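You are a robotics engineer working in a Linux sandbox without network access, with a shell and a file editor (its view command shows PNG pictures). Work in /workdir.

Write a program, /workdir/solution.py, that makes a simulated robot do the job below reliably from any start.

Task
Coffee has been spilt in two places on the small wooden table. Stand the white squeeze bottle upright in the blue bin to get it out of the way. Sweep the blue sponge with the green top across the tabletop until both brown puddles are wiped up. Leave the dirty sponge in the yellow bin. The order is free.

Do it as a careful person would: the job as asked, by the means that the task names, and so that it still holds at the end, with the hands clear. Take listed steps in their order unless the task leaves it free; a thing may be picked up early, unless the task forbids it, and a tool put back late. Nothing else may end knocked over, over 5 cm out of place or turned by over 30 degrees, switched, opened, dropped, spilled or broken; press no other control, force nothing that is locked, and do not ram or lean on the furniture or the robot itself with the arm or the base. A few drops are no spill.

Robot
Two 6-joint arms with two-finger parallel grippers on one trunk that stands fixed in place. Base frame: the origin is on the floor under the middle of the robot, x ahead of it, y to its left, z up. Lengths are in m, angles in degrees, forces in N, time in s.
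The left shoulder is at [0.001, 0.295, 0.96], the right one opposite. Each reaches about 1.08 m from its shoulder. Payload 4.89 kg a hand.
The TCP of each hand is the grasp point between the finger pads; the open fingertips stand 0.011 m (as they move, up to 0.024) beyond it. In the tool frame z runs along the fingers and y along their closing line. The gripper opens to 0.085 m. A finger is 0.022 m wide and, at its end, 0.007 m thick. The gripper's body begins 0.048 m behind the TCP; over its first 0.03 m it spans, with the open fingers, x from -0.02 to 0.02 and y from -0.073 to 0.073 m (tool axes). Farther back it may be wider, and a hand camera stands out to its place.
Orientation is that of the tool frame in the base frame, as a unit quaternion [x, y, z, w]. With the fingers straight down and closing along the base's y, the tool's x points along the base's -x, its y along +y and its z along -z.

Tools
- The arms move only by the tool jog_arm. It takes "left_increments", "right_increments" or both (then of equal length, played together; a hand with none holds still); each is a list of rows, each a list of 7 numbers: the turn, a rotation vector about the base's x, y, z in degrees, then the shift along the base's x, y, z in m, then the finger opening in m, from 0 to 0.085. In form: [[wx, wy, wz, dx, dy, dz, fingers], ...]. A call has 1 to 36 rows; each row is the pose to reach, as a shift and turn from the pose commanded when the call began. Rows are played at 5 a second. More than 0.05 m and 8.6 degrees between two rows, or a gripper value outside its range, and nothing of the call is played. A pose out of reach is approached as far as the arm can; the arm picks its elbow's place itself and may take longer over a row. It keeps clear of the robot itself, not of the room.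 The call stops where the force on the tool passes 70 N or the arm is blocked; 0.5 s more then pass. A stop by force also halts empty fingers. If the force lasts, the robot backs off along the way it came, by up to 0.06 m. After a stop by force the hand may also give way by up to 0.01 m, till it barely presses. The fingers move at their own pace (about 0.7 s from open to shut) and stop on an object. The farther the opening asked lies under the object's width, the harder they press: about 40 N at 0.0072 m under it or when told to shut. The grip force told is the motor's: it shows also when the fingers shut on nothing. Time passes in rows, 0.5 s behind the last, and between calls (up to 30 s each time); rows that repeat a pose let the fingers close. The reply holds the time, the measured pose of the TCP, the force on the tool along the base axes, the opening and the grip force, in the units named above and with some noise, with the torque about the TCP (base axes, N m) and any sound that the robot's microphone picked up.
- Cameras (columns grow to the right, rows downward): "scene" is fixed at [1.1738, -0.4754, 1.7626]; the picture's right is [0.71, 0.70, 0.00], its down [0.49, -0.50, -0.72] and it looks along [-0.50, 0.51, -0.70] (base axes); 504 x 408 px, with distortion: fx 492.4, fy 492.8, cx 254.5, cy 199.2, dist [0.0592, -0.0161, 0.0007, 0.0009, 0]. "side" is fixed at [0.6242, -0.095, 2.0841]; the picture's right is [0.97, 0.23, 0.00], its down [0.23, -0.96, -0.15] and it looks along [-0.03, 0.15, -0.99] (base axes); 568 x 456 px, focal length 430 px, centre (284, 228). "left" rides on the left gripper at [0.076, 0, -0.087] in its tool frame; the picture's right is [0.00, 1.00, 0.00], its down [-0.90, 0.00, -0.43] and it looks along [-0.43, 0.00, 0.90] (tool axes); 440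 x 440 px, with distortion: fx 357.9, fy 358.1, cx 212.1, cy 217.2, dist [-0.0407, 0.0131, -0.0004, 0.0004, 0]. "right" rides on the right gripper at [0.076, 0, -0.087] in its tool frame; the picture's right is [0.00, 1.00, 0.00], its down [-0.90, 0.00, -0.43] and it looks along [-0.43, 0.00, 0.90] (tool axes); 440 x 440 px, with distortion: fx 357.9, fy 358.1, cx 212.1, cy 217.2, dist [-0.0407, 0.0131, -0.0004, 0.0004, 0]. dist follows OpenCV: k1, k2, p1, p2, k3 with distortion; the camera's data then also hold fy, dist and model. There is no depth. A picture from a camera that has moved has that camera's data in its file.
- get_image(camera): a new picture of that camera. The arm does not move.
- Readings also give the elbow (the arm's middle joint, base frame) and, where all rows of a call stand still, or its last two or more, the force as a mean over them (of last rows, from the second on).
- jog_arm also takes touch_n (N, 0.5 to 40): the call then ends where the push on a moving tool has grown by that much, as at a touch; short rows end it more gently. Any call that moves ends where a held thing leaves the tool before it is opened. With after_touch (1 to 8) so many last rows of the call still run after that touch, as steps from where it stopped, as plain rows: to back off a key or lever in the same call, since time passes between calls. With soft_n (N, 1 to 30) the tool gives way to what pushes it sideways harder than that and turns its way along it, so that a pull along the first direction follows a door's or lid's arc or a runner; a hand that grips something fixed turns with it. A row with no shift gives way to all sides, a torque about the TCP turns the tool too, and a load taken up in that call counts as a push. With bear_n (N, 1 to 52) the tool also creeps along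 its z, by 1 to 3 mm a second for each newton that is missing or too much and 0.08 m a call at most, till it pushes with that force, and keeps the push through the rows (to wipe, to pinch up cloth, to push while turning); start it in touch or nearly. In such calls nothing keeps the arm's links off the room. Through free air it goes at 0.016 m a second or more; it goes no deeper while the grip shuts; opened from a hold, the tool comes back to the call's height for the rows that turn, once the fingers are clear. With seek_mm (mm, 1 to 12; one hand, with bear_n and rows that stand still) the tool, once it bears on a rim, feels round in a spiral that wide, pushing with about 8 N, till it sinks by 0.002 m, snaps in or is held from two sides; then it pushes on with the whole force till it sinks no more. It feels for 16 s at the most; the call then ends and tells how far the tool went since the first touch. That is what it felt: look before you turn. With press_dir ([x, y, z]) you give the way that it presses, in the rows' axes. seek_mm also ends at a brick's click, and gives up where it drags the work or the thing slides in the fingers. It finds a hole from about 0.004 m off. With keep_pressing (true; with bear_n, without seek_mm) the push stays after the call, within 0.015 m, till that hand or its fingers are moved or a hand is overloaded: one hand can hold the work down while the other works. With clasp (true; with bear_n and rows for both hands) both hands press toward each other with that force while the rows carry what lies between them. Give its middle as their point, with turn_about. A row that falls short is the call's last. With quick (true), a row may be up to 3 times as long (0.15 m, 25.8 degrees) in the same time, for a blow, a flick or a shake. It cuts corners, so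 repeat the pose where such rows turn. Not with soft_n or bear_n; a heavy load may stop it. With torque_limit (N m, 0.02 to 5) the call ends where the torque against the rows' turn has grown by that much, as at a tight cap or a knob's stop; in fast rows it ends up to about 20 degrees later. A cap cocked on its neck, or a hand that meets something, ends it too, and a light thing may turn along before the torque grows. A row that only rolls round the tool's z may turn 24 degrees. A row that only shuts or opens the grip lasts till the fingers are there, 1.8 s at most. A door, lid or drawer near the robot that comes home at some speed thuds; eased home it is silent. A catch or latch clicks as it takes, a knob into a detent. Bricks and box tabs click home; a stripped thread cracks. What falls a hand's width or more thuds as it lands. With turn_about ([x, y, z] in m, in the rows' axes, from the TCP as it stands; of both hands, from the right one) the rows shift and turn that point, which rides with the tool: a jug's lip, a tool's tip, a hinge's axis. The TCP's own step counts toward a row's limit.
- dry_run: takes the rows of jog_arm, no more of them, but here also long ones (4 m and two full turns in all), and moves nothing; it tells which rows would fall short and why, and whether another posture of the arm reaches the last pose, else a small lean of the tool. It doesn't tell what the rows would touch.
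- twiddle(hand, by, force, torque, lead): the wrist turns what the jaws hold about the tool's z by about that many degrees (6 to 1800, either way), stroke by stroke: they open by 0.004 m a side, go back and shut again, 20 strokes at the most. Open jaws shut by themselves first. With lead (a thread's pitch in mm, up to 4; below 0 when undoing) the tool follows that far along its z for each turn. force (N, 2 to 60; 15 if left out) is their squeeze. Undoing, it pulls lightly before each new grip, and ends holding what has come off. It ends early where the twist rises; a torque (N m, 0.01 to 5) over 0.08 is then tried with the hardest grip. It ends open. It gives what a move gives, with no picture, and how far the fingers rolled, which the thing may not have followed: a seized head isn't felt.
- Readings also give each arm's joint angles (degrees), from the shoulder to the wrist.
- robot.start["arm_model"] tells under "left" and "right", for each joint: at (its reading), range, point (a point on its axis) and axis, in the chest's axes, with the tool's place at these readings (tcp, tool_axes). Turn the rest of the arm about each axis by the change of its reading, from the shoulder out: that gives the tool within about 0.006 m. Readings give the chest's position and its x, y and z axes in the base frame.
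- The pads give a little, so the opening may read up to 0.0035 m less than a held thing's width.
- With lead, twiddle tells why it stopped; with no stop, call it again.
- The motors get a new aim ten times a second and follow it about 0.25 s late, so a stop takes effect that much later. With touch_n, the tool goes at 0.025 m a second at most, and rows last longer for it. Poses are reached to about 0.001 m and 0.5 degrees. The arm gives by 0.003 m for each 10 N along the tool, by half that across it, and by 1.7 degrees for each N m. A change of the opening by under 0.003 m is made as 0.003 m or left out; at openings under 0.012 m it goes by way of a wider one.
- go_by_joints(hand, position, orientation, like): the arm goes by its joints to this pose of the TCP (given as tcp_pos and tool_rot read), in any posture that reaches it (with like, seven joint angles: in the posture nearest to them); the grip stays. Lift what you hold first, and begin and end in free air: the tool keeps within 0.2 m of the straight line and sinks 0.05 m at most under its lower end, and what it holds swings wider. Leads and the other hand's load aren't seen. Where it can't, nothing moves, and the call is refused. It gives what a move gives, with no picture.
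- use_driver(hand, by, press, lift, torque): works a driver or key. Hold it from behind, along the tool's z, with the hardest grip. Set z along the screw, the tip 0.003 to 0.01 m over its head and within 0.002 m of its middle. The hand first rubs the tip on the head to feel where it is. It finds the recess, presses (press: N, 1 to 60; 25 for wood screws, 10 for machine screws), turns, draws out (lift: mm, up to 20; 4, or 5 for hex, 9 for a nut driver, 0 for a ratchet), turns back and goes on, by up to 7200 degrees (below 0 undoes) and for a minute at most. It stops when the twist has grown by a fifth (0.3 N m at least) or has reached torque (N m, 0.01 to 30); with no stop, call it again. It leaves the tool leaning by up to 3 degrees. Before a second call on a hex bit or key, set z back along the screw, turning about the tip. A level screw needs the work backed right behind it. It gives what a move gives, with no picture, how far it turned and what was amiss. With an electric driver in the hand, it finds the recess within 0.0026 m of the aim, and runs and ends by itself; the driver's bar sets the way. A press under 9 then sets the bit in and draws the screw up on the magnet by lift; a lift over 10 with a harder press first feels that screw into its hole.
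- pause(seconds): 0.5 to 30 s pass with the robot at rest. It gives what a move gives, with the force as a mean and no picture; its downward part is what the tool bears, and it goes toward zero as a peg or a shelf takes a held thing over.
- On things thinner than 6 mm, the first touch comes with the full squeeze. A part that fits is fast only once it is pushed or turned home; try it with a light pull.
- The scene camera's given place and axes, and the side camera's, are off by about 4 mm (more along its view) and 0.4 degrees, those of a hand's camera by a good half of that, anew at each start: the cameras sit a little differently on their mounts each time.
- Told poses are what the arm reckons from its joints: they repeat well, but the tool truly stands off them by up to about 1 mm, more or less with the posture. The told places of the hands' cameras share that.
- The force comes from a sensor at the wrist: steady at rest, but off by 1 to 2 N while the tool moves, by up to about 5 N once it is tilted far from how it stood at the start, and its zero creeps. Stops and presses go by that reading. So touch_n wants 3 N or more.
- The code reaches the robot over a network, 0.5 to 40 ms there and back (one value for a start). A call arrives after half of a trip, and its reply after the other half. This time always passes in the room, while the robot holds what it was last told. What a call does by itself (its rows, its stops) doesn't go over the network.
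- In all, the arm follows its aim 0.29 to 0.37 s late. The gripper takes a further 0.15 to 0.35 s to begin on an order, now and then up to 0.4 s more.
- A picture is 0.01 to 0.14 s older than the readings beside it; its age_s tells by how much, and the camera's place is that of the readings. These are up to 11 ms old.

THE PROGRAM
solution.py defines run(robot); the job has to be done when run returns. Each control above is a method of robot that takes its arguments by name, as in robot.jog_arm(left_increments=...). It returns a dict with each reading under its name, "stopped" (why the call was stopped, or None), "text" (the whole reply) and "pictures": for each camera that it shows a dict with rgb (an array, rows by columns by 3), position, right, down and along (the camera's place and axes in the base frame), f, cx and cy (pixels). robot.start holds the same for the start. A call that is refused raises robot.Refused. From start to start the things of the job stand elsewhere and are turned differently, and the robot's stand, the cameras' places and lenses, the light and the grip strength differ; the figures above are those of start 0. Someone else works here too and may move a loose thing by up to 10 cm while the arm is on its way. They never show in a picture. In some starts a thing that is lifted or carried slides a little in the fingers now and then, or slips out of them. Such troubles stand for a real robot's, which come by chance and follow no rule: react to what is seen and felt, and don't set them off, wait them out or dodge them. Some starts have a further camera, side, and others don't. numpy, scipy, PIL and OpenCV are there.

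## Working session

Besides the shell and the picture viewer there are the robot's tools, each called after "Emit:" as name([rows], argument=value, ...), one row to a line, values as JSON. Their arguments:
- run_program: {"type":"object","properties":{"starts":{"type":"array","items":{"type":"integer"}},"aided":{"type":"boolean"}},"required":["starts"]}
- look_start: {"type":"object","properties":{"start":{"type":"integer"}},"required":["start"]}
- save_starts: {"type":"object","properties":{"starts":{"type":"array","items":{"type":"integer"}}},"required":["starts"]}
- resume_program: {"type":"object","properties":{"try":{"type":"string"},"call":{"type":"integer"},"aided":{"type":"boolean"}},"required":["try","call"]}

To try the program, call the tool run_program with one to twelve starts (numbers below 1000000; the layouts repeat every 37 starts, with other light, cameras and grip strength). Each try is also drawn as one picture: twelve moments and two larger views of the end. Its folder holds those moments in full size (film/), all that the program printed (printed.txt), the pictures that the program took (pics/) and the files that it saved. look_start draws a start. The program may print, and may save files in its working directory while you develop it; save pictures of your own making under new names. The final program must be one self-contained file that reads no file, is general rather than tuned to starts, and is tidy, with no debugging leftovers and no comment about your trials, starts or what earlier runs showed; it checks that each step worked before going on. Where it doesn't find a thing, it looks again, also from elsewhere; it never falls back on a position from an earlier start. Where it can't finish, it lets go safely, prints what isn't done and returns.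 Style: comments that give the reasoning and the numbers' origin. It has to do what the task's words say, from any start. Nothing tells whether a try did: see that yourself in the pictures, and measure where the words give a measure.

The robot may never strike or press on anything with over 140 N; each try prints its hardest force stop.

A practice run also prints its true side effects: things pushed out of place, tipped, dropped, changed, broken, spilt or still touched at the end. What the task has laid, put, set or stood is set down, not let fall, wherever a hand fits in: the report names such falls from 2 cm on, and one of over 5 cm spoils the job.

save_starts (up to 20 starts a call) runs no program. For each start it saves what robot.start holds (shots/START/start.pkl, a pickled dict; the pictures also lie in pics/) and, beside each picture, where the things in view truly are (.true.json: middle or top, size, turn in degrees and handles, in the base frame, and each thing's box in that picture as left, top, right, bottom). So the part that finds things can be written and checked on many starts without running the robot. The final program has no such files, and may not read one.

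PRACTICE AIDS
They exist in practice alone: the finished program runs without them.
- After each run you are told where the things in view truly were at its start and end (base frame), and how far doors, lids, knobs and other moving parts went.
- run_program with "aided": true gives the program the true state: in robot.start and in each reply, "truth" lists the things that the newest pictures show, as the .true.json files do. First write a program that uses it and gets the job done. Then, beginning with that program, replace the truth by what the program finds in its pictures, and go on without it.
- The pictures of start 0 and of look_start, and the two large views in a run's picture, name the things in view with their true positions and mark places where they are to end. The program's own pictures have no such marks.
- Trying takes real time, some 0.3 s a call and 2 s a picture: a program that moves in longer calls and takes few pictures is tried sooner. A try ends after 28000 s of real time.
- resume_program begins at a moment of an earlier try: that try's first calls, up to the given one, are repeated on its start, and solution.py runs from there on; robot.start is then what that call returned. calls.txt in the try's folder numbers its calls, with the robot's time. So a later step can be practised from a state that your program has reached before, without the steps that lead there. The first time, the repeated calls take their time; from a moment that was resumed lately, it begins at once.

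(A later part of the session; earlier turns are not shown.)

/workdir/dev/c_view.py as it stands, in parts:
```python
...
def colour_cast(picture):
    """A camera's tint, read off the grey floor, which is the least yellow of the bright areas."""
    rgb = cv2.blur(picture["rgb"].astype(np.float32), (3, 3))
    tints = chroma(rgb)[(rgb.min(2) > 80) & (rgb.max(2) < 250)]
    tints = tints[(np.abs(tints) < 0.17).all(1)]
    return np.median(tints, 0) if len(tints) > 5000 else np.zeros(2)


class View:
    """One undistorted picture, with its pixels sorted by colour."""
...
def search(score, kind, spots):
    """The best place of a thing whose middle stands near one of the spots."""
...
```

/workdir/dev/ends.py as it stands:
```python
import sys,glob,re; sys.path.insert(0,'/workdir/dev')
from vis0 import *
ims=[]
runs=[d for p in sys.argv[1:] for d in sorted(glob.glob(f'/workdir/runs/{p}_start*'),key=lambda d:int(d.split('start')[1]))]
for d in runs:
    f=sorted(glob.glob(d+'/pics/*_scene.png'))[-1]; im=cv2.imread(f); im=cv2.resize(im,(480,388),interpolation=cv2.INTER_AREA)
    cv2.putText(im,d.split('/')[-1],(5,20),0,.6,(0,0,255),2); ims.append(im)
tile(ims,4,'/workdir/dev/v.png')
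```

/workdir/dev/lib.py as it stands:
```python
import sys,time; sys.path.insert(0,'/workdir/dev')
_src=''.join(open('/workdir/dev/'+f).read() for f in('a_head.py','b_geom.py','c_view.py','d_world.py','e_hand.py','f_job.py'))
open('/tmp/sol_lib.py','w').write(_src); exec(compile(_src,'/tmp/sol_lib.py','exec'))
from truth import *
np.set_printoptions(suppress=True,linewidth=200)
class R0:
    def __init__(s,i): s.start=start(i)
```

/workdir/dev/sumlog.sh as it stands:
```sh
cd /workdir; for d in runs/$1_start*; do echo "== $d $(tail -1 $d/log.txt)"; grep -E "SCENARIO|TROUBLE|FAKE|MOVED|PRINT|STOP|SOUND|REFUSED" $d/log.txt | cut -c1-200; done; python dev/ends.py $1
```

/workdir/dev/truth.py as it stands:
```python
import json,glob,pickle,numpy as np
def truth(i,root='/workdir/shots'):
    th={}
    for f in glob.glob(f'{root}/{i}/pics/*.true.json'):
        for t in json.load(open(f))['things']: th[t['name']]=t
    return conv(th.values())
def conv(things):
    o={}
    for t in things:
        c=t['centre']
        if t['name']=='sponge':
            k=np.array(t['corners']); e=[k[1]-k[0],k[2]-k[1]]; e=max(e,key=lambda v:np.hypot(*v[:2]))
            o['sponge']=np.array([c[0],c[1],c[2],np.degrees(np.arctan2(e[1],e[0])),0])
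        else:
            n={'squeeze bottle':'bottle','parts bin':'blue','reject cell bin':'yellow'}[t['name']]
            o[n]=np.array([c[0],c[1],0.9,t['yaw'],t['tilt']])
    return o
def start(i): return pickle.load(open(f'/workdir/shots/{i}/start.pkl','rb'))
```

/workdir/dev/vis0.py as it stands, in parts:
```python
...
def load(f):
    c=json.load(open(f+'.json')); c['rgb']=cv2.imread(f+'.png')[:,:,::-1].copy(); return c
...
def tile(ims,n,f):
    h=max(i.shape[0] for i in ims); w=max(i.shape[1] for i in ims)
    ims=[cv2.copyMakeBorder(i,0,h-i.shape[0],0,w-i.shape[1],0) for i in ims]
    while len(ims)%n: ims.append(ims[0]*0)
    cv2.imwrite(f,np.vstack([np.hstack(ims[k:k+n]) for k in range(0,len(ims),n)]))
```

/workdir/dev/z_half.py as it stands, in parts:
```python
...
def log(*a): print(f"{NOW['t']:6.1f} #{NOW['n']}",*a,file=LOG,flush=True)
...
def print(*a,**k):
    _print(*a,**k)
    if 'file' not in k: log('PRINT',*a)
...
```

View /workdir/dev/v.png

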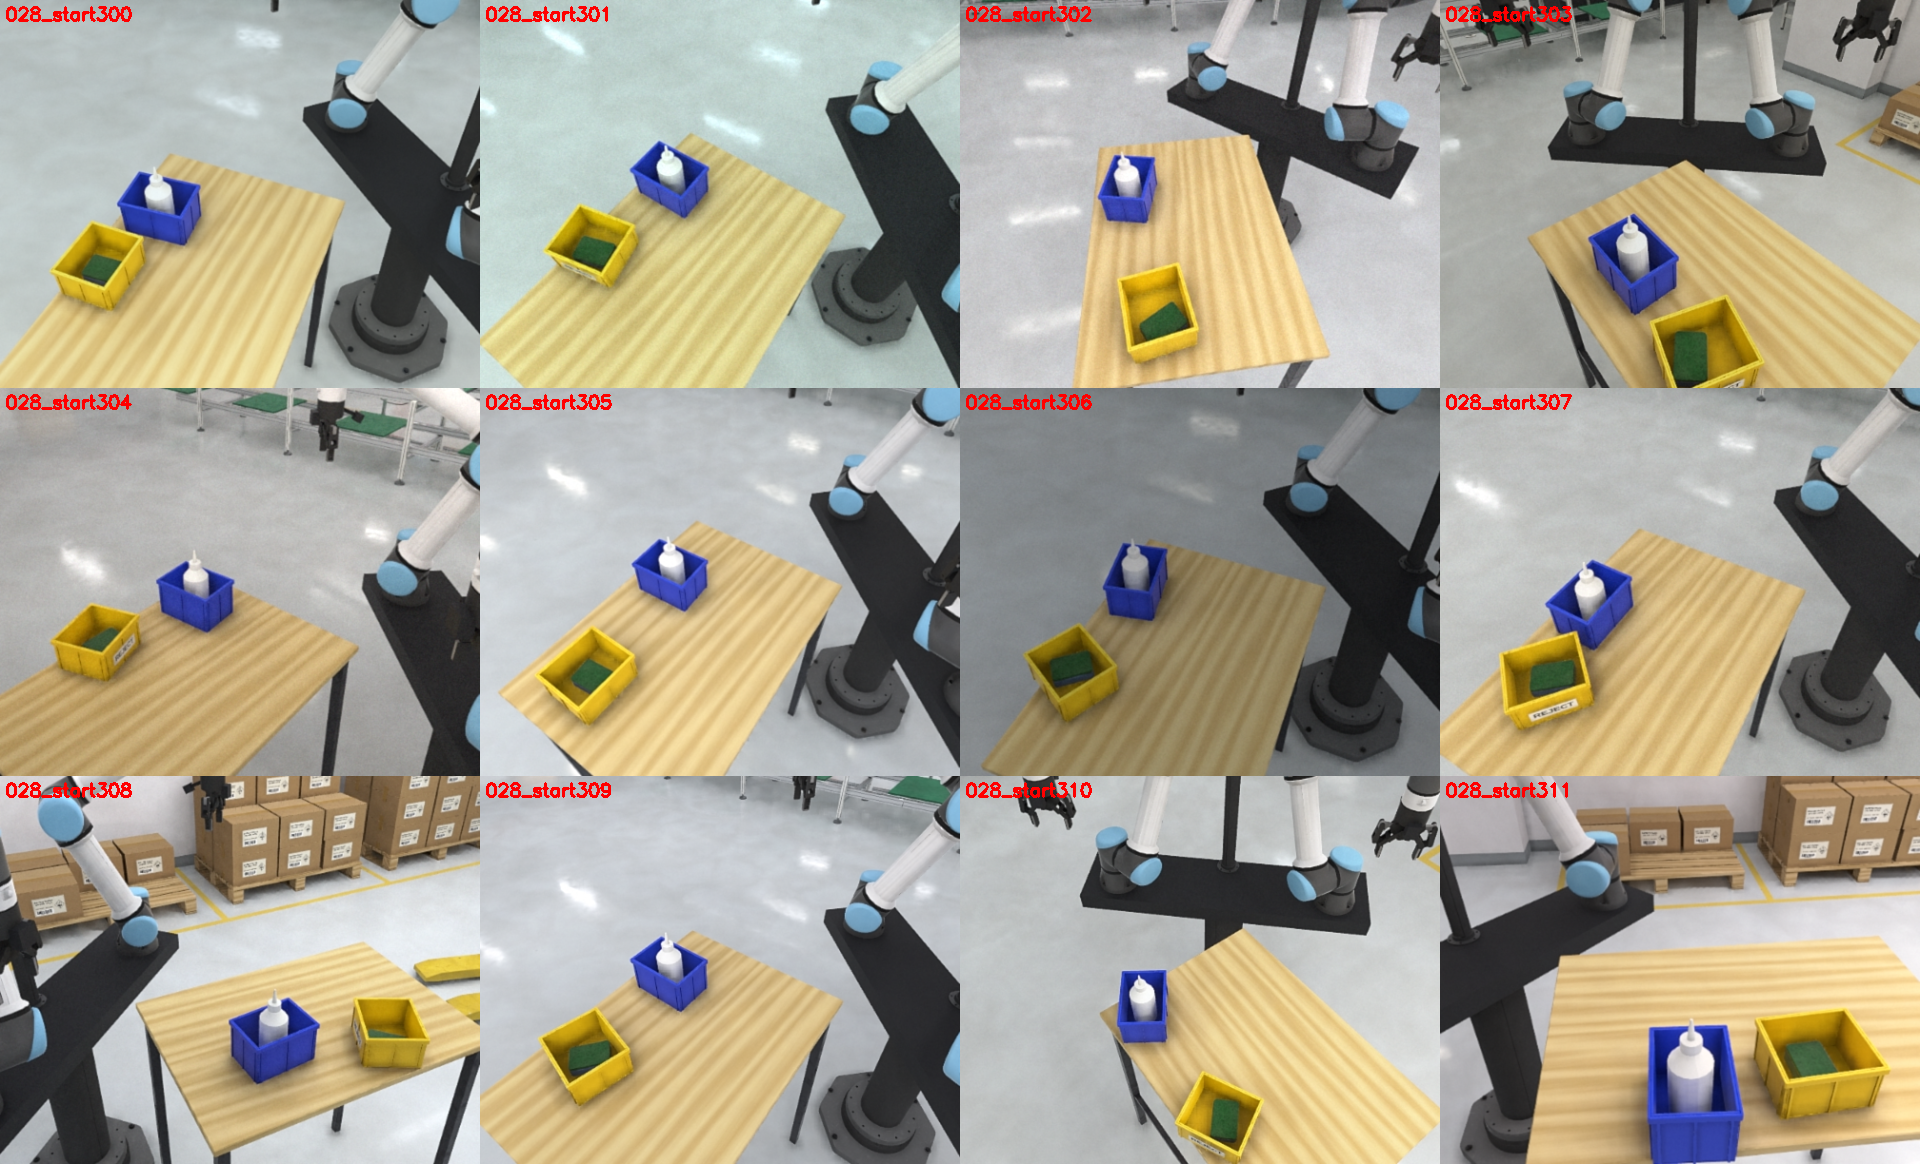

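Emit:
run_program(starts=[312,313,314,315,316,317,318,319,320,321,322,323], aided=true)

```text
start 312: the program ran to its end; ended at 216 s after 190 calls; force stops 0; side effects: none; picture: runs/029_start312/film.png
truly, at the start (base frame, m): squeeze bottle middle [0.506, -0.076, 1.0], turned 138.0 degrees; parts bin middle [0.698, -0.228, 0.955], turned -64.0 degrees; sponge middle [0.56, 0.11, 0.916]; reject cell bin middle [1.045, 0.188, 0.945], turned -19.0 degrees
truly, at the end (base frame, m): squeeze bottle middle [0.7, -0.229, 1.004], turned 118.0 degrees; parts bin middle [0.698, -0.228, 0.955], turned -64.0 degrees; sponge middle [1.037, 0.208, 0.92]; reject cell bin middle [1.045, 0.188, 0.945], turned -19.0 degrees

start 313: the program ran to its end; ended at 242 s after 296 calls; force stops 0; side effects: none; picture: runs/029_start313/film.png
truly, at the start (base frame, m): squeeze bottle middle [0.68, -0.001, 1.0], turned -49.0 degrees; parts bin middle [0.839, -0.165, 0.955], turned 11.0 degrees; sponge middle [0.617, -0.272, 0.916]; reject cell bin middle [1.06, 0.131, 0.945], turned 61.0 degrees
truly, at the end (base frame, m): squeeze bottle middle [0.836, -0.163, 1.004], turned -49.0 degrees; parts bin middle [0.839, -0.165, 0.955], turned 11.0 degrees; sponge middle [1.06, 0.156, 0.92]; reject cell bin middle [1.06, 0.131, 0.945], turned 61.0 degrees

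start 314: the program ran to its end; ended at 362 s after 342 calls; force stops 0; side effects: none; picture: runs/029_start314/film.png
truly, at the start (base frame, m): squeeze bottle middle [0.591, 0.002, 1.0], turned 24.0 degrees; parts bin middle [0.729, -0.09, 0.955], turned 140.0 degrees; sponge middle [0.679, -0.321, 0.916]; reject cell bin middle [0.949, -0.014, 0.945], turned -150.0 degrees
truly, at the end (base frame, m): squeeze bottle middle [0.728, -0.091, 1.004], turned 34.0 degrees; parts bin middle [0.729, -0.09, 0.955], turned 140.0 degrees; sponge middle [0.93, -0.02, 0.92]; reject cell bin middle [0.949, -0.014, 0.945], turned -150.0 degrees

start 315: the program ran to its end; ended at 245 s after 231 calls; force stops 0; side effects: none; picture: runs/029_start315/film.png
truly, at the start (base frame, m): squeeze bottle middle [0.57, 0.106, 1.0], turned 26.0 degrees; parts bin middle [0.839, -0.149, 0.955], turned 78.0 degrees; sponge middle [0.588, -0.146, 0.916]; reject cell bin middle [0.979, 0.091, 0.945], turned -40.0 degrees
truly, at the end (base frame, m): squeeze bottle middle [0.836, -0.146, 1.004], turned 26.0 degrees; parts bin middle [0.839, -0.149, 0.955], turned 78.0 degrees; sponge middle [0.969, 0.09, 0.92]; reject cell bin middle [0.979, 0.091, 0.945], turned -40.0 degrees

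start 316: the program ran to its end; ended at 208 s after 204 calls; force stops 0; side effects: none; picture: runs/029_start316/film.png
truly, at the start (base frame, m): squeeze bottle middle [0.525, -0.087, 1.0], turned -65.0 degrees; parts bin middle [0.78, -0.189, 0.955], turned -113.0 degrees; sponge middle [0.622, -0.022, 0.916]; reject cell bin middle [1.034, 0.092, 0.945], turned -67.0 degrees
truly, at the end (base frame, m): squeeze bottle middle [0.778, -0.188, 1.004], turned -66.0 degrees; parts bin middle [0.78, -0.189, 0.955], turned -113.0 degrees; sponge middle [1.028, 0.073, 0.92]; reject cell bin middle [1.034, 0.092, 0.945], turned -67.0 degrees

start 317: the program ran to its end; ended at 267 s after 321 calls; force stops 0; side effects: none; picture: runs/029_start317/film.png
truly, at the start (base frame, m): squeeze bottle middle [0.48, 0.057, 1.0], turned -25.0 degrees; parts bin middle [0.858, -0.059, 0.955], turned -43.0 degrees; sponge middle [0.751, -0.157, 0.916]; reject cell bin middle [1.022, 0.009, 0.945], turned -47.0 degrees
truly, at the end (base frame, m): squeeze bottle middle [0.859, -0.058, 1.004], turned -45.0 degrees; parts bin middle [0.858, -0.059, 0.955], turned -43.0 degrees; sponge middle [1.031, 0.019, 0.92]; reject cell bin middle [1.022, 0.009, 0.945], turned -47.0 degrees

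start 318: the program ran to its end; ended at 275 s after 321 calls; force stops 0; side effects: none; picture: runs/029_start318/film.png
truly, at the start (base frame, m): squeeze bottle middle [0.658, 0.169, 1.0], turned -24.0 degrees; parts bin middle [0.766, -0.097, 0.955], turned -154.0 degrees; sponge middle [0.506, -0.053, 0.916]; reject cell bin middle [1.042, 0.144, 0.945], turned -51.0 degrees
truly, at the end (base frame, m): squeeze bottle middle [0.767, -0.097, 1.004], turned -26.0 degrees; parts bin middle [0.766, -0.097, 0.955], turned -154.0 degrees; sponge middle [1.035, 0.16, 0.92]; reject cell bin middle [1.042, 0.144, 0.945], turned -51.0 degrees

start 319: the program ran to its end; ended at 250 s after 233 calls; force stops 0; side effects: none; picture: runs/029_start319/film.png
truly, at the start (base frame, m): squeeze bottle middle [0.605, 0.158, 1.0], turned -38.0 degrees; parts bin middle [0.748, -0.14, 0.955], turned -37.0 degrees; sponge middle [0.607, -0.226, 0.916]; reject cell bin middle [1.047, 0.216, 0.945], turned 76.0 degrees
truly, at the end (base frame, m): squeeze bottle middle [0.748, -0.141, 1.004], turned -48.0 degrees; parts bin middle [0.748, -0.14, 0.955], turned -37.0 degrees; sponge middle [1.038, 0.234, 0.92]; reject cell bin middle [1.047, 0.216, 0.945], turned 76.0 degrees

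start 320: the program ran to its end; ended at 219 s after 263 calls; force stops 0; side effects: none; picture: runs/029_start320/film.png
truly, at the start (base frame, m): squeeze bottle middle [0.44, 0.037, 1.0], turned 178.0 degrees; parts bin middle [0.873, -0.068, 0.955], turned 149.0 degrees; sponge middle [0.528, -0.072, 0.916]; reject cell bin middle [1.082, 0.187, 0.945], turned 25.0 degrees
truly, at the end (base frame, m): squeeze bottle middle [0.875, -0.062, 1.004], turned 158.0 degrees; parts bin middle [0.873, -0.068, 0.955], turned 149.0 degrees; sponge middle [1.077, 0.179, 0.92]; reject cell bin middle [1.082, 0.187, 0.945], turned 25.0 degrees

start 321: the program ran to its end; ended at 275 s after 259 calls; force stops 0; side effects: none; picture: runs/029_start321/film.png
truly, at the start (base frame, m): squeeze bottle middle [0.916, 0.078, 1.0], turned 1.0 degrees; parts bin middle [0.533, 0.277, 0.955], turned 91.0 degrees; sponge middle [0.651, 0.119, 0.916]; reject cell bin middle [0.532, -0.285, 0.945], turned 96.0 degrees
truly, at the end (base frame, m): squeeze bottle middle [0.531, 0.275, 1.004], turned 17.0 degrees; parts bin middle [0.533, 0.277, 0.955], turned 91.0 degrees; sponge middle [0.538, -0.283, 0.92]; reject cell bin middle [0.532, -0.285, 0.945], turned 96.0 degrees

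start 322: the program ran to its end; ended at 266 s after 311 calls; force stops 0; side effects: none; picture: runs/029_start322/film.png
truly, at the start (base frame, m): squeeze bottle middle [0.648, 0.038, 1.0], turned -139.0 degrees; parts bin middle [0.721, -0.249, 0.955], turned -117.0 degrees; sponge middle [0.546, -0.1, 0.916]; reject cell bin middle [0.974, -0.03, 0.945], turned -126.0 degrees
truly, at the end (base frame, m): squeeze bottle middle [0.722, -0.249, 1.004], turned -154.0 degrees; parts bin middle [0.721, -0.249, 0.955], turned -117.0 degrees; sponge middle [0.972, -0.011, 0.92]; reject cell bin middle [0.974, -0.03, 0.945], turned -126.0 degrees

start 323: the program ran to its end; ended at 185 s after 171 calls; force stops 0; side effects: none; picture: runs/029_start323/film.png
truly, at the start (base frame, m): squeeze bottle middle [0.559, 0.144, 1.0], turned 138.0 degrees; parts bin middle [0.75, -0.093, 0.955], turned 48.0 degrees; sponge middle [0.589, -0.047, 0.916]; reject cell bin middle [1.038, 0.074, 0.945], turned -108.0 degrees
truly, at the end (base frame, m): squeeze bottle middle [0.749, -0.092, 1.004], turned 138.0 degrees; parts bin middle [0.75, -0.093, 0.955], turned 48.0 degrees; sponge middle [1.028, 0.094, 0.92]; reject cell bin middle [1.038, 0.074, 0.945], turned -108.0 degrees
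```

```bash
sh /workdir/dev/sumlog.sh 029; cd /workdir; cat > dev/moved.py <<'EOF'
import sys,glob,re,numpy as np
for p in sys.argv[1:]:
  for d in sorted(glob.glob(f'/workdir/runs/{p}_start*')):
    last={};held=set()
    for l in open(d+'/log.txt'):
        m=re.search(r'LOOK.*?\'(bottle|sponge)\': None',l)
        if m: held.add(m[1])
        m=re.search(r'TRUE (\w+) \[(.*?)\]',l)
        if m:
            c=np.array(eval(m[2]))
            if m[1] in last and m[1] not in held and np.linalg.norm(c-last[m[1]])>.015: print(d[-12:],l.strip(),'from',last[m[1]])
            last[m[1]]=c
EOF
python dev/moved.py 023 027 028 029
```

```text
== runs/029_start312  215.6 #190 END
   0.0 #0 SCENARIO noside
== runs/029_start313  241.7 #296 END
== runs/029_start314  362.3 #342 END
   0.0 #0 SCENARIO noside
== runs/029_start315  245.0 #231 END
   0.0 #0 SCENARIO noside
== runs/029_start316  208.0 #204 END
   0.0 #0 SCENARIO noside
== runs/029_start317  266.9 #321 END
== runs/029_start318  275.3 #321 END
== runs/029_start319  249.5 #233 END
   0.0 #0 SCENARIO noside
== runs/029_start320  218.5 #263 END
== runs/029_start321  275.2 #259 END
   0.0 #0 SCENARIO noside
== runs/029_start322  266.1 #311 END
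== runs/029_start323  185.2 #171 END
   0.0 #0 SCENARIO noside
```

View /workdir/dev/v.png

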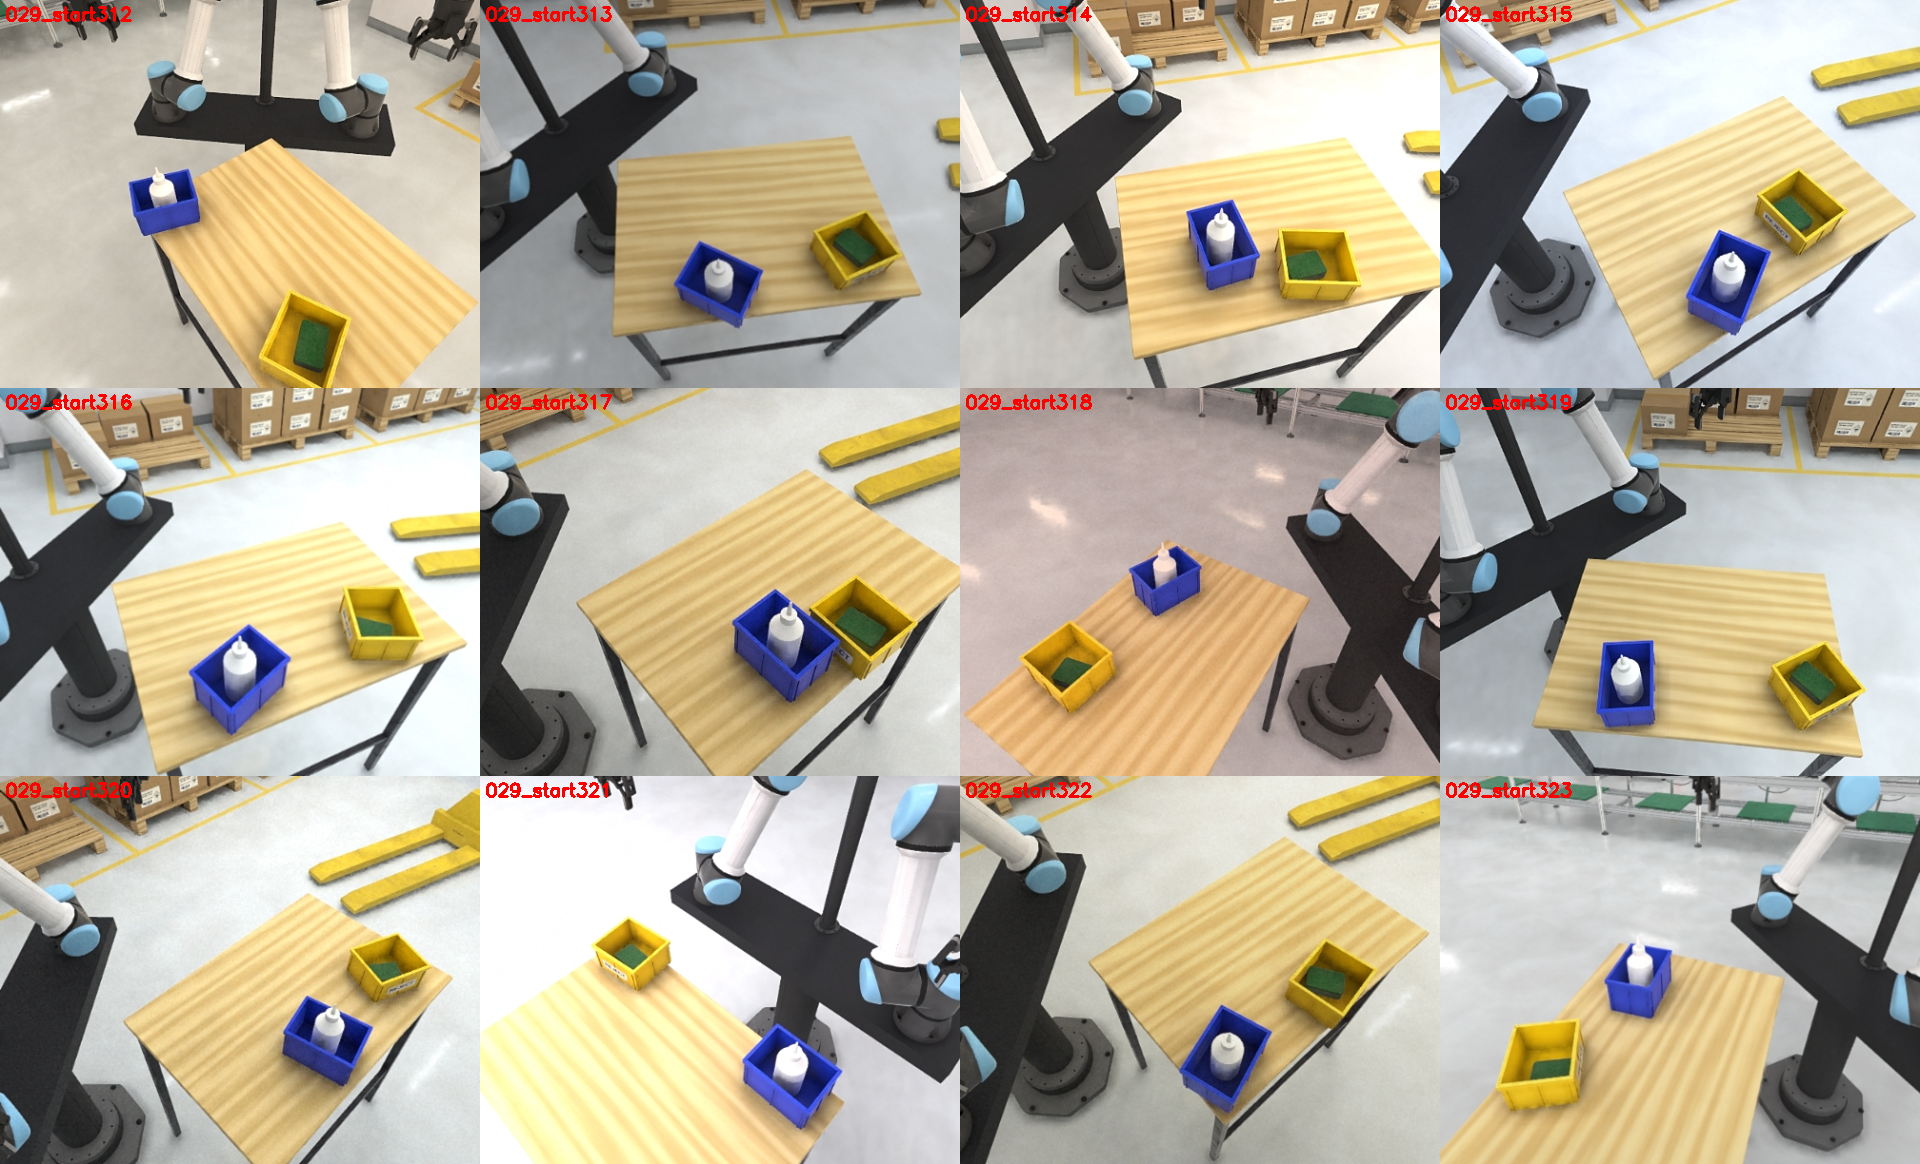

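```bash
cd /workdir/dev && grep -E "LOOK.*'(bottle|blue|yellow)': '" ../runs/029_start321/log.txt | cut -c1-250 | head -20; ls ../runs/029_start321/pics | head -8; cat > t_glare.py <<'EOF'
from lib import *
from vis0 import tile
import json
d='/workdir/runs/029_start321/pics/'
fs=sorted(glob.glob(d+'*_scene.png')); ims=[]
def pic(f):
    j=json.load(open(f[:-4]+'.json')) if os.path.exists(f[:-4]+'.json') else json.load(open(fs[0][:-4]+'.json'))
    j['rgb']=cv2.imread(f)[...,::-1].copy(); return j
import os
p0=pic(fs[0]); cast=colour_cast(p0); print(cast, list(p0))
for f in (fs[0],fs[-1]):
  for g in (1,1.12):
    p=pic(f); p['rgb']=np.clip(p['rgb']*float(g),0,255).astype(np.uint8); v=View(p,cast)
    k=np.zeros(v.shape+(3,),np.uint8); k[v.wood]=(0,100,200); k[v.white]=(255,255,255); k[v.brown]=(0,0,255); k[v.yellow]=(0,255,255); k[v.blue]=(255,0,0); k[v.green]=(0,255,0)
    ims+=[cv2.resize(p['rgb'][...,::-1],(440,356)),cv2.resize(k,(440,356))]
tile(ims,4,'/workdir/dev/v.png')
EOF
python t_glare.py
```

```text
   0.0 #0 LOOK scrile {'yellow': '[0.537, -0.286, 0.9, 95.55, 0.0]', 'bottle': '[0.92, 0.08, 0.9, 0.0, 0.0]', 'sponge': '[0.652, 0.119, 0.916, 74.813, 0.0]', 'table': '[0.754, -0.002, 0.9, 90.038, 0.0]', 'blue': '[0.532, 0.277, 0.9, 90.525, 0.0]'} ER
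  13.1 #9 LOOK scri {'sponge': '[0.65, 0.116, 0.916, 72.712, 0.0]', 'blue': '[0.531, 0.275, 0.9, 90.525, 0.0]'} ERR{'sponge': (3, -0.3), 'blue': (3, -0.5)} unseen [] coffee 1913 (0.2)
  28.2 #25 LOOK scri {'bottle': '[0.915, 0.079, 0.9, 0.0, 0.0]'} ERR{'bottle': (1, -0.0)} unseen [] coffee 1900 (0.2)
  63.8 #72 LOOK scri {'bottle': '[0.532, 0.275, 0.9, 360.0, 0.0]', 'blue': '[0.53, 0.277, 0.9, 90.525, 0.0]'} ERR{'bottle': (1, -0.0), 'blue': (3, -0.5)} unseen [] coffee 1852 (0.2)
  65.7 #74 LOOK sc {'bottle': '[0.518, 0.265, 0.9, 360.0, 0.0]'} ERR{'bottle': (16, -0.0)} unseen [] coffee 1852 (0.1)
  72.6 #84 LOOK scri {'yellow': '[0.533, -0.282, 0.9, 95.85, 0.0]'} ERR{'yellow': (3, -0.2)} unseen [] coffee 1854 (0.3)
 251.9 #243 LOOK scri {'yellow': '[0.53, -0.287, 0.9, 95.25, 0.0]'} ERR{'yellow': (3, -0.8)} unseen [] coffee 0 (0.5)
 266.7 #251 LOOK scri {'sponge': '[0.537, -0.286, 0.916, 89.787, 0.0]', 'yellow': '[0.531, -0.288, 0.9, 95.85, 0.0]'} ERR{'sponge': (3, 0.4), 'yellow': (3, -0.2)} unseen [] coffee 0 (0.3)
000_left.json
000_left.png
000_right.json
000_right.png
000_scene.json
000_scene.png
000_side.json
000_side.png
[ 0.00467634 -0.01849985] ['position', 'right', 'down', 'along', 'f', 'cx', 'cy', 'fy', 'dist', 'model', 'age_s', 'rgb']
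```

View /workdir/dev/v.png

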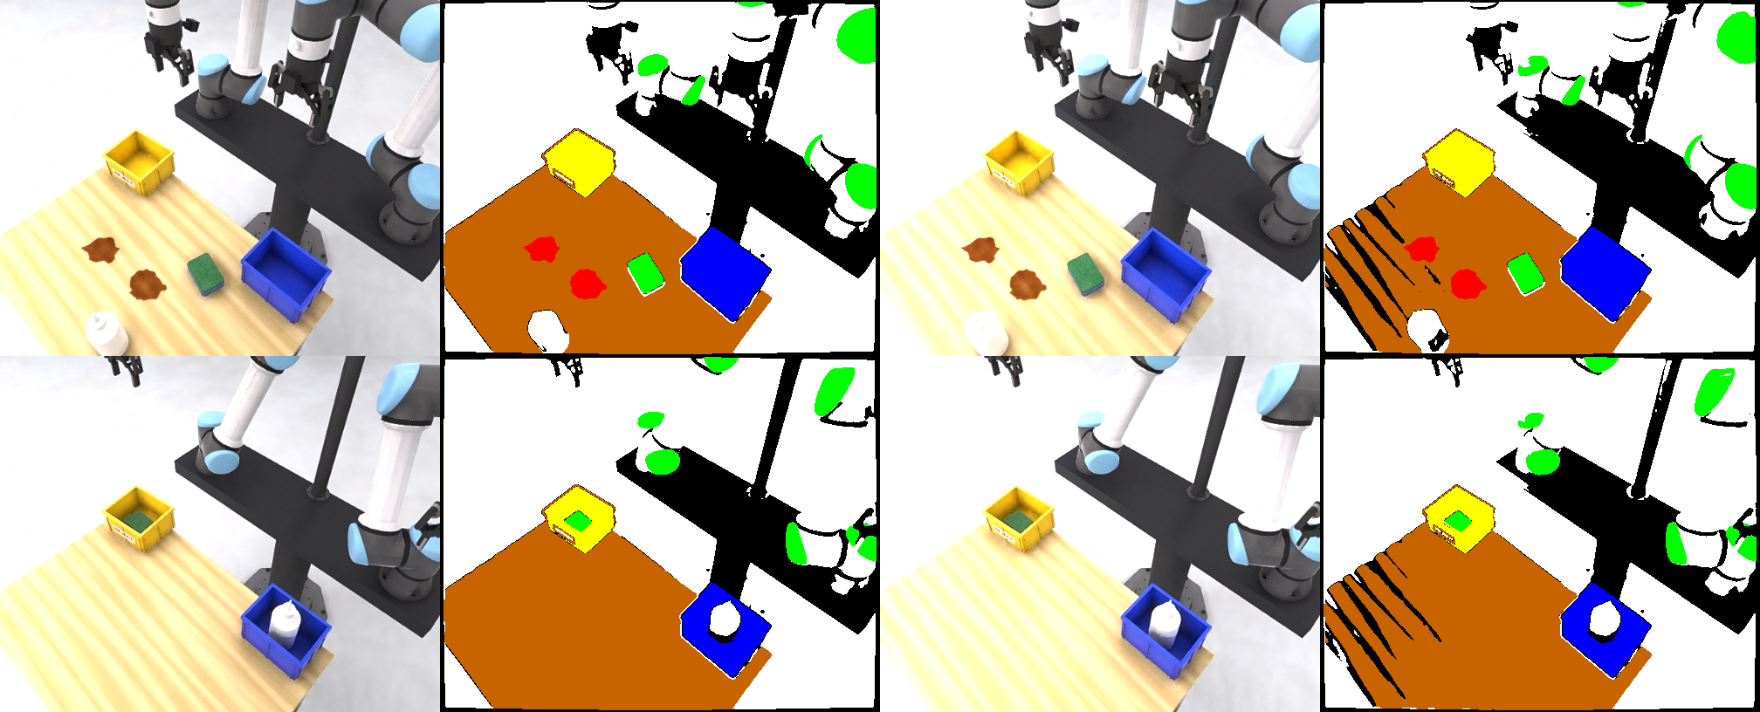

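Emit:
run_program(starts=[324,325,326,327,328,329,330,331,332,333,334,335], aided=true)

```text
start 324: the program ran to its end; ended at 286 s after 344 calls; force stops 0; side effects: none; picture: runs/030_start324/film.png
truly, at the start (base frame, m): squeeze bottle middle [0.479, -0.25, 1.0], turned 18.0 degrees; parts bin middle [0.512, -0.641, 0.955], turned -109.0 degrees; sponge middle [0.342, -0.412, 0.916]; reject cell bin middle [0.926, -0.652, 0.945], turned 139.0 degrees
truly, at the end (base frame, m): squeeze bottle middle [0.511, -0.642, 1.004], turned 28.0 degrees; parts bin middle [0.512, -0.641, 0.955], turned -109.0 degrees; sponge middle [0.919, -0.651, 0.92]; reject cell bin middle [0.926, -0.652, 0.945], turned 139.0 degrees

start 325: the program ran to its end; ended at 272 s after 327 calls; force stops 0; side effects: none; picture: runs/030_start325/film.png
truly, at the start (base frame, m): squeeze bottle middle [0.508, 0.009, 1.0], turned 174.0 degrees; parts bin middle [0.829, -0.102, 0.955], turned 43.0 degrees; sponge middle [0.549, -0.137, 0.916]; reject cell bin middle [1.066, 0.144, 0.945], turned -80.0 degrees
truly, at the end (base frame, m): squeeze bottle middle [0.83, -0.099, 1.004], turned -174.0 degrees; parts bin middle [0.829, -0.102, 0.955], turned 43.0 degrees; sponge middle [1.057, 0.129, 0.92]; reject cell bin middle [1.066, 0.144, 0.945], turned -80.0 degrees

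start 326: the program ran to its end; ended at 336 s after 388 calls; force stops 0; side effects: none; picture: runs/030_start326/film.png
truly, at the start (base frame, m): squeeze bottle middle [0.833, 0.147, 1.0], turned -169.0 degrees; parts bin middle [0.532, 0.187, 0.955], turned 100.0 degrees; sponge middle [0.851, 0.268, 0.916]; reject cell bin middle [0.57, -0.331, 0.945], turned 98.0 degrees
truly, at the end (base frame, m): squeeze bottle middle [0.532, 0.186, 1.004], turned 156.0 degrees; parts bin middle [0.532, 0.187, 0.955], turned 100.0 degrees; sponge middle [0.562, -0.335, 0.92]; reject cell bin middle [0.57, -0.331, 0.945], turned 98.0 degrees

start 327: the program ran to its end; ended at 242 s after 288 calls; force stops 0; side effects: none; picture: runs/030_start327/film.png
truly, at the start (base frame, m): squeeze bottle middle [0.503, 0.182, 1.0], turned 91.0 degrees; parts bin middle [0.834, 0.037, 0.955], turned -130.0 degrees; sponge middle [0.639, -0.148, 0.916]; reject cell bin middle [0.986, 0.169, 0.945], turned -142.0 degrees
truly, at the end (base frame, m): squeeze bottle middle [0.835, 0.038, 1.004], turned 101.0 degrees; parts bin middle [0.834, 0.037, 0.955], turned -129.0 degrees; sponge middle [0.985, 0.173, 0.92]; reject cell bin middle [0.986, 0.169, 0.945], turned -143.0 degrees

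start 328: the program ran to its end; ended at 265 s after 238 calls; force stops 0; side effects: none; picture: runs/030_start328/film.png
truly, at the start (base frame, m): squeeze bottle middle [0.491, -0.353, 1.0], turned 100.0 degrees; parts bin middle [0.52, -0.64, 0.955], turned 98.0 degrees; sponge middle [0.303, -0.564, 0.916]; reject cell bin middle [0.874, -0.655, 0.945], turned -20.0 degrees
truly, at the end (base frame, m): squeeze bottle middle [0.52, -0.639, 1.004], turned 111.0 degrees; parts bin middle [0.52, -0.64, 0.955], turned 98.0 degrees; sponge middle [0.873, -0.649, 0.92]; reject cell bin middle [0.874, -0.655, 0.945], turned -20.0 degrees

start 329: the program ran to its end; ended at 281 s after 351 calls; force stops 0; side effects: none; picture: runs/030_start329/film.png
truly, at the start (base frame, m): squeeze bottle middle [0.4, 0.036, 1.0], turned 22.0 degrees; parts bin middle [0.74, -0.158, 0.955], turned -35.0 degrees; sponge middle [0.466, -0.122, 0.916]; reject cell bin middle [1.019, 0.005, 0.945], turned 32.0 degrees
truly, at the end (base frame, m): squeeze bottle middle [0.74, -0.157, 1.004], turned 4.0 degrees; parts bin middle [0.74, -0.158, 0.955], turned -35.0 degrees; sponge middle [1.024, 0.022, 0.92]; reject cell bin middle [1.019, 0.005, 0.945], turned 32.0 degrees

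start 330: the program ran to its end; ended at 244 s after 236 calls; force stops 0; side effects: none; picture: runs/030_start330/film.png
truly, at the start (base frame, m): squeeze bottle middle [0.521, -0.101, 1.0], turned 116.0 degrees; parts bin middle [0.786, -0.223, 0.955], turned 143.0 degrees; sponge middle [0.637, -0.057, 0.916]; reject cell bin middle [0.896, -0.036, 0.945], turned -63.0 degrees
truly, at the end (base frame, m): squeeze bottle middle [0.792, -0.23, 1.004], turned 96.0 degrees; parts bin middle [0.786, -0.223, 0.955], turned 143.0 degrees; sponge middle [0.88, -0.043, 0.92]; reject cell bin middle [0.896, -0.036, 0.945], turned -63.0 degrees

start 331: the program ran to its end; ended at 292 s after 279 calls; force stops 0; side effects: none; picture: runs/030_start331/film.png
truly, at the start (base frame, m): squeeze bottle middle [0.373, 0.047, 1.0], turned 129.0 degrees; parts bin middle [0.735, -0.191, 0.955], turned 21.0 degrees; sponge middle [0.531, -0.035, 0.916]; reject cell bin middle [0.863, 0.013, 0.945], turned 177.0 degrees
truly, at the end (base frame, m): squeeze bottle middle [0.735, -0.195, 1.004], turned 150.0 degrees; parts bin middle [0.735, -0.191, 0.955], turned 21.0 degrees; sponge middle [0.863, 0.018, 0.92]; reject cell bin middle [0.863, 0.013, 0.945], turned 177.0 degrees

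start 332: the program ran to its end; ended at 209 s after 188 calls; force stops 0; side effects: none; picture: runs/030_start332/film.png
truly, at the start (base frame, m): squeeze bottle middle [0.506, -0.038, 1.0], turned 148.0 degrees; parts bin middle [0.76, -0.153, 0.955], turned -173.0 degrees; sponge middle [0.373, 0.051, 0.916]; reject cell bin middle [1.015, 0.17, 0.945], turned 67.0 degrees
truly, at the end (base frame, m): squeeze bottle middle [0.762, -0.153, 1.004], turned 156.0 degrees; parts bin middle [0.76, -0.153, 0.955], turned -173.0 degrees; sponge middle [1.011, 0.174, 0.92]; reject cell bin middle [1.015, 0.17, 0.945], turned 67.0 degrees

start 333: the program ran to its end; ended at 245 s after 232 calls; force stops 0; side effects: none; picture: runs/030_start333/film.png
truly, at the start (base frame, m): squeeze bottle middle [0.41, -0.023, 1.0], turned 88.0 degrees; parts bin middle [0.793, -0.181, 0.955], turned 54.0 degrees; sponge middle [0.517, -0.108, 0.916]; reject cell bin middle [0.997, 0.101, 0.945], turned -161.0 degrees
truly, at the end (base frame, m): squeeze bottle middle [0.792, -0.182, 1.004], turned 108.0 degrees; parts bin middle [0.793, -0.181, 0.955], turned 54.0 degrees; sponge middle [0.99, 0.084, 0.92]; reject cell bin middle [0.997, 0.101, 0.945], turned -161.0 degrees

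start 334: the program ran to its end; ended at 223 s after 191 calls; force stops 0; side effects: none; picture: runs/030_start334/film.png
truly, at the start (base frame, m): squeeze bottle middle [0.691, -0.073, 1.0], turned -66.0 degrees; parts bin middle [0.774, -0.166, 0.955], turned -135.0 degrees; sponge middle [0.46, -0.054, 0.916]; reject cell bin middle [0.983, 0.085, 0.945], turned -134.0 degrees
truly, at the end (base frame, m): squeeze bottle middle [0.775, -0.162, 1.004], turned -74.0 degrees; parts bin middle [0.774, -0.166, 0.955], turned -135.0 degrees; sponge middle [0.975, 0.085, 0.92]; reject cell bin middle [0.983, 0.085, 0.945], turned -134.0 degrees

start 335: the program ran to its end; ended at 257 s after 247 calls; force stops 0; side effects: none; picture: runs/030_start335/film.png
truly, at the start (base frame, m): squeeze bottle middle [0.643, 0.087, 1.0], turned 41.0 degrees; parts bin middle [0.783, -0.211, 0.955], turned -90.0 degrees; sponge middle [0.886, -0.063, 0.916]; reject cell bin middle [1.003, 0.076, 0.945], turned -19.0 degrees
truly, at the end (base frame, m): squeeze bottle middle [0.783, -0.212, 1.004], turned 30.0 degrees; parts bin middle [0.783, -0.211, 0.955], turned -90.0 degrees; sponge middle [1.0, 0.086, 0.92]; reject cell bin middle [1.003, 0.076, 0.945], turned -19.0 degrees
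```

```bash
sh /workdir/dev/sumlog.sh 030; cd /workdir; python dev/moved.py 030; echo drops; for d in runs/02[789]_start* runs/030_start*; do grep "plan_discard" $d/log.txt | tail -1 | sed -E 's/.*\] ([0-9.inf]+)\].*/\1/' | tr '\n' ' '; done
```

```text
== runs/030_start324  286.0 #344 END
== runs/030_start325  271.9 #327 END
== runs/030_start326  335.5 #388 END
  40.1 #50 TROUBLE the bottle has slid in the fingers
== runs/030_start327  242.2 #288 END
== runs/030_start328  264.6 #238 END
   0.0 #0 SCENARIO noside
  27.5 #31 TROUBLE the bottle has slid in the fingers
== runs/030_start329  281.2 #351 END
  34.0 #44 TROUBLE the bottle has slid in the fingers
  64.6 #89 TROUBLE the bottle has slid in the fingers
  89.0 #121 TROUBLE the bottle has slid in the fingers
== runs/030_start330  243.8 #236 END
   0.0 #0 SCENARIO noside
== runs/030_start331  292.2 #279 END
   0.0 #0 SCENARIO noside
== runs/030_start332  209.4 #188 END
   0.0 #0 SCENARIO noside
== runs/030_start333  245.2 #232 END
   0.0 #0 SCENARIO noside
== runs/030_start334  222.7 #191 END
   0.0 #0 SCENARIO noside
== runs/030_start335  257.4 #247 END
   0.0 #0 SCENARIO noside
drops
0.012 0.018 0.034 0.018 0.026 0.040 0.022 0.012 0.017 0.028 0.024 0.023 0.023 0.023 0.012 0.023 0.026 0.021 0.018 0.022 0.014 0.017 0.032 0.018 0.017 0.035 0.034 0.029 0.017 0.040 0.017 0.017 0.029 0.012 0.032 0.012 0.014 0.012 0.033 0.015 0.012 0.014 0.017 0.012 0.017 
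```

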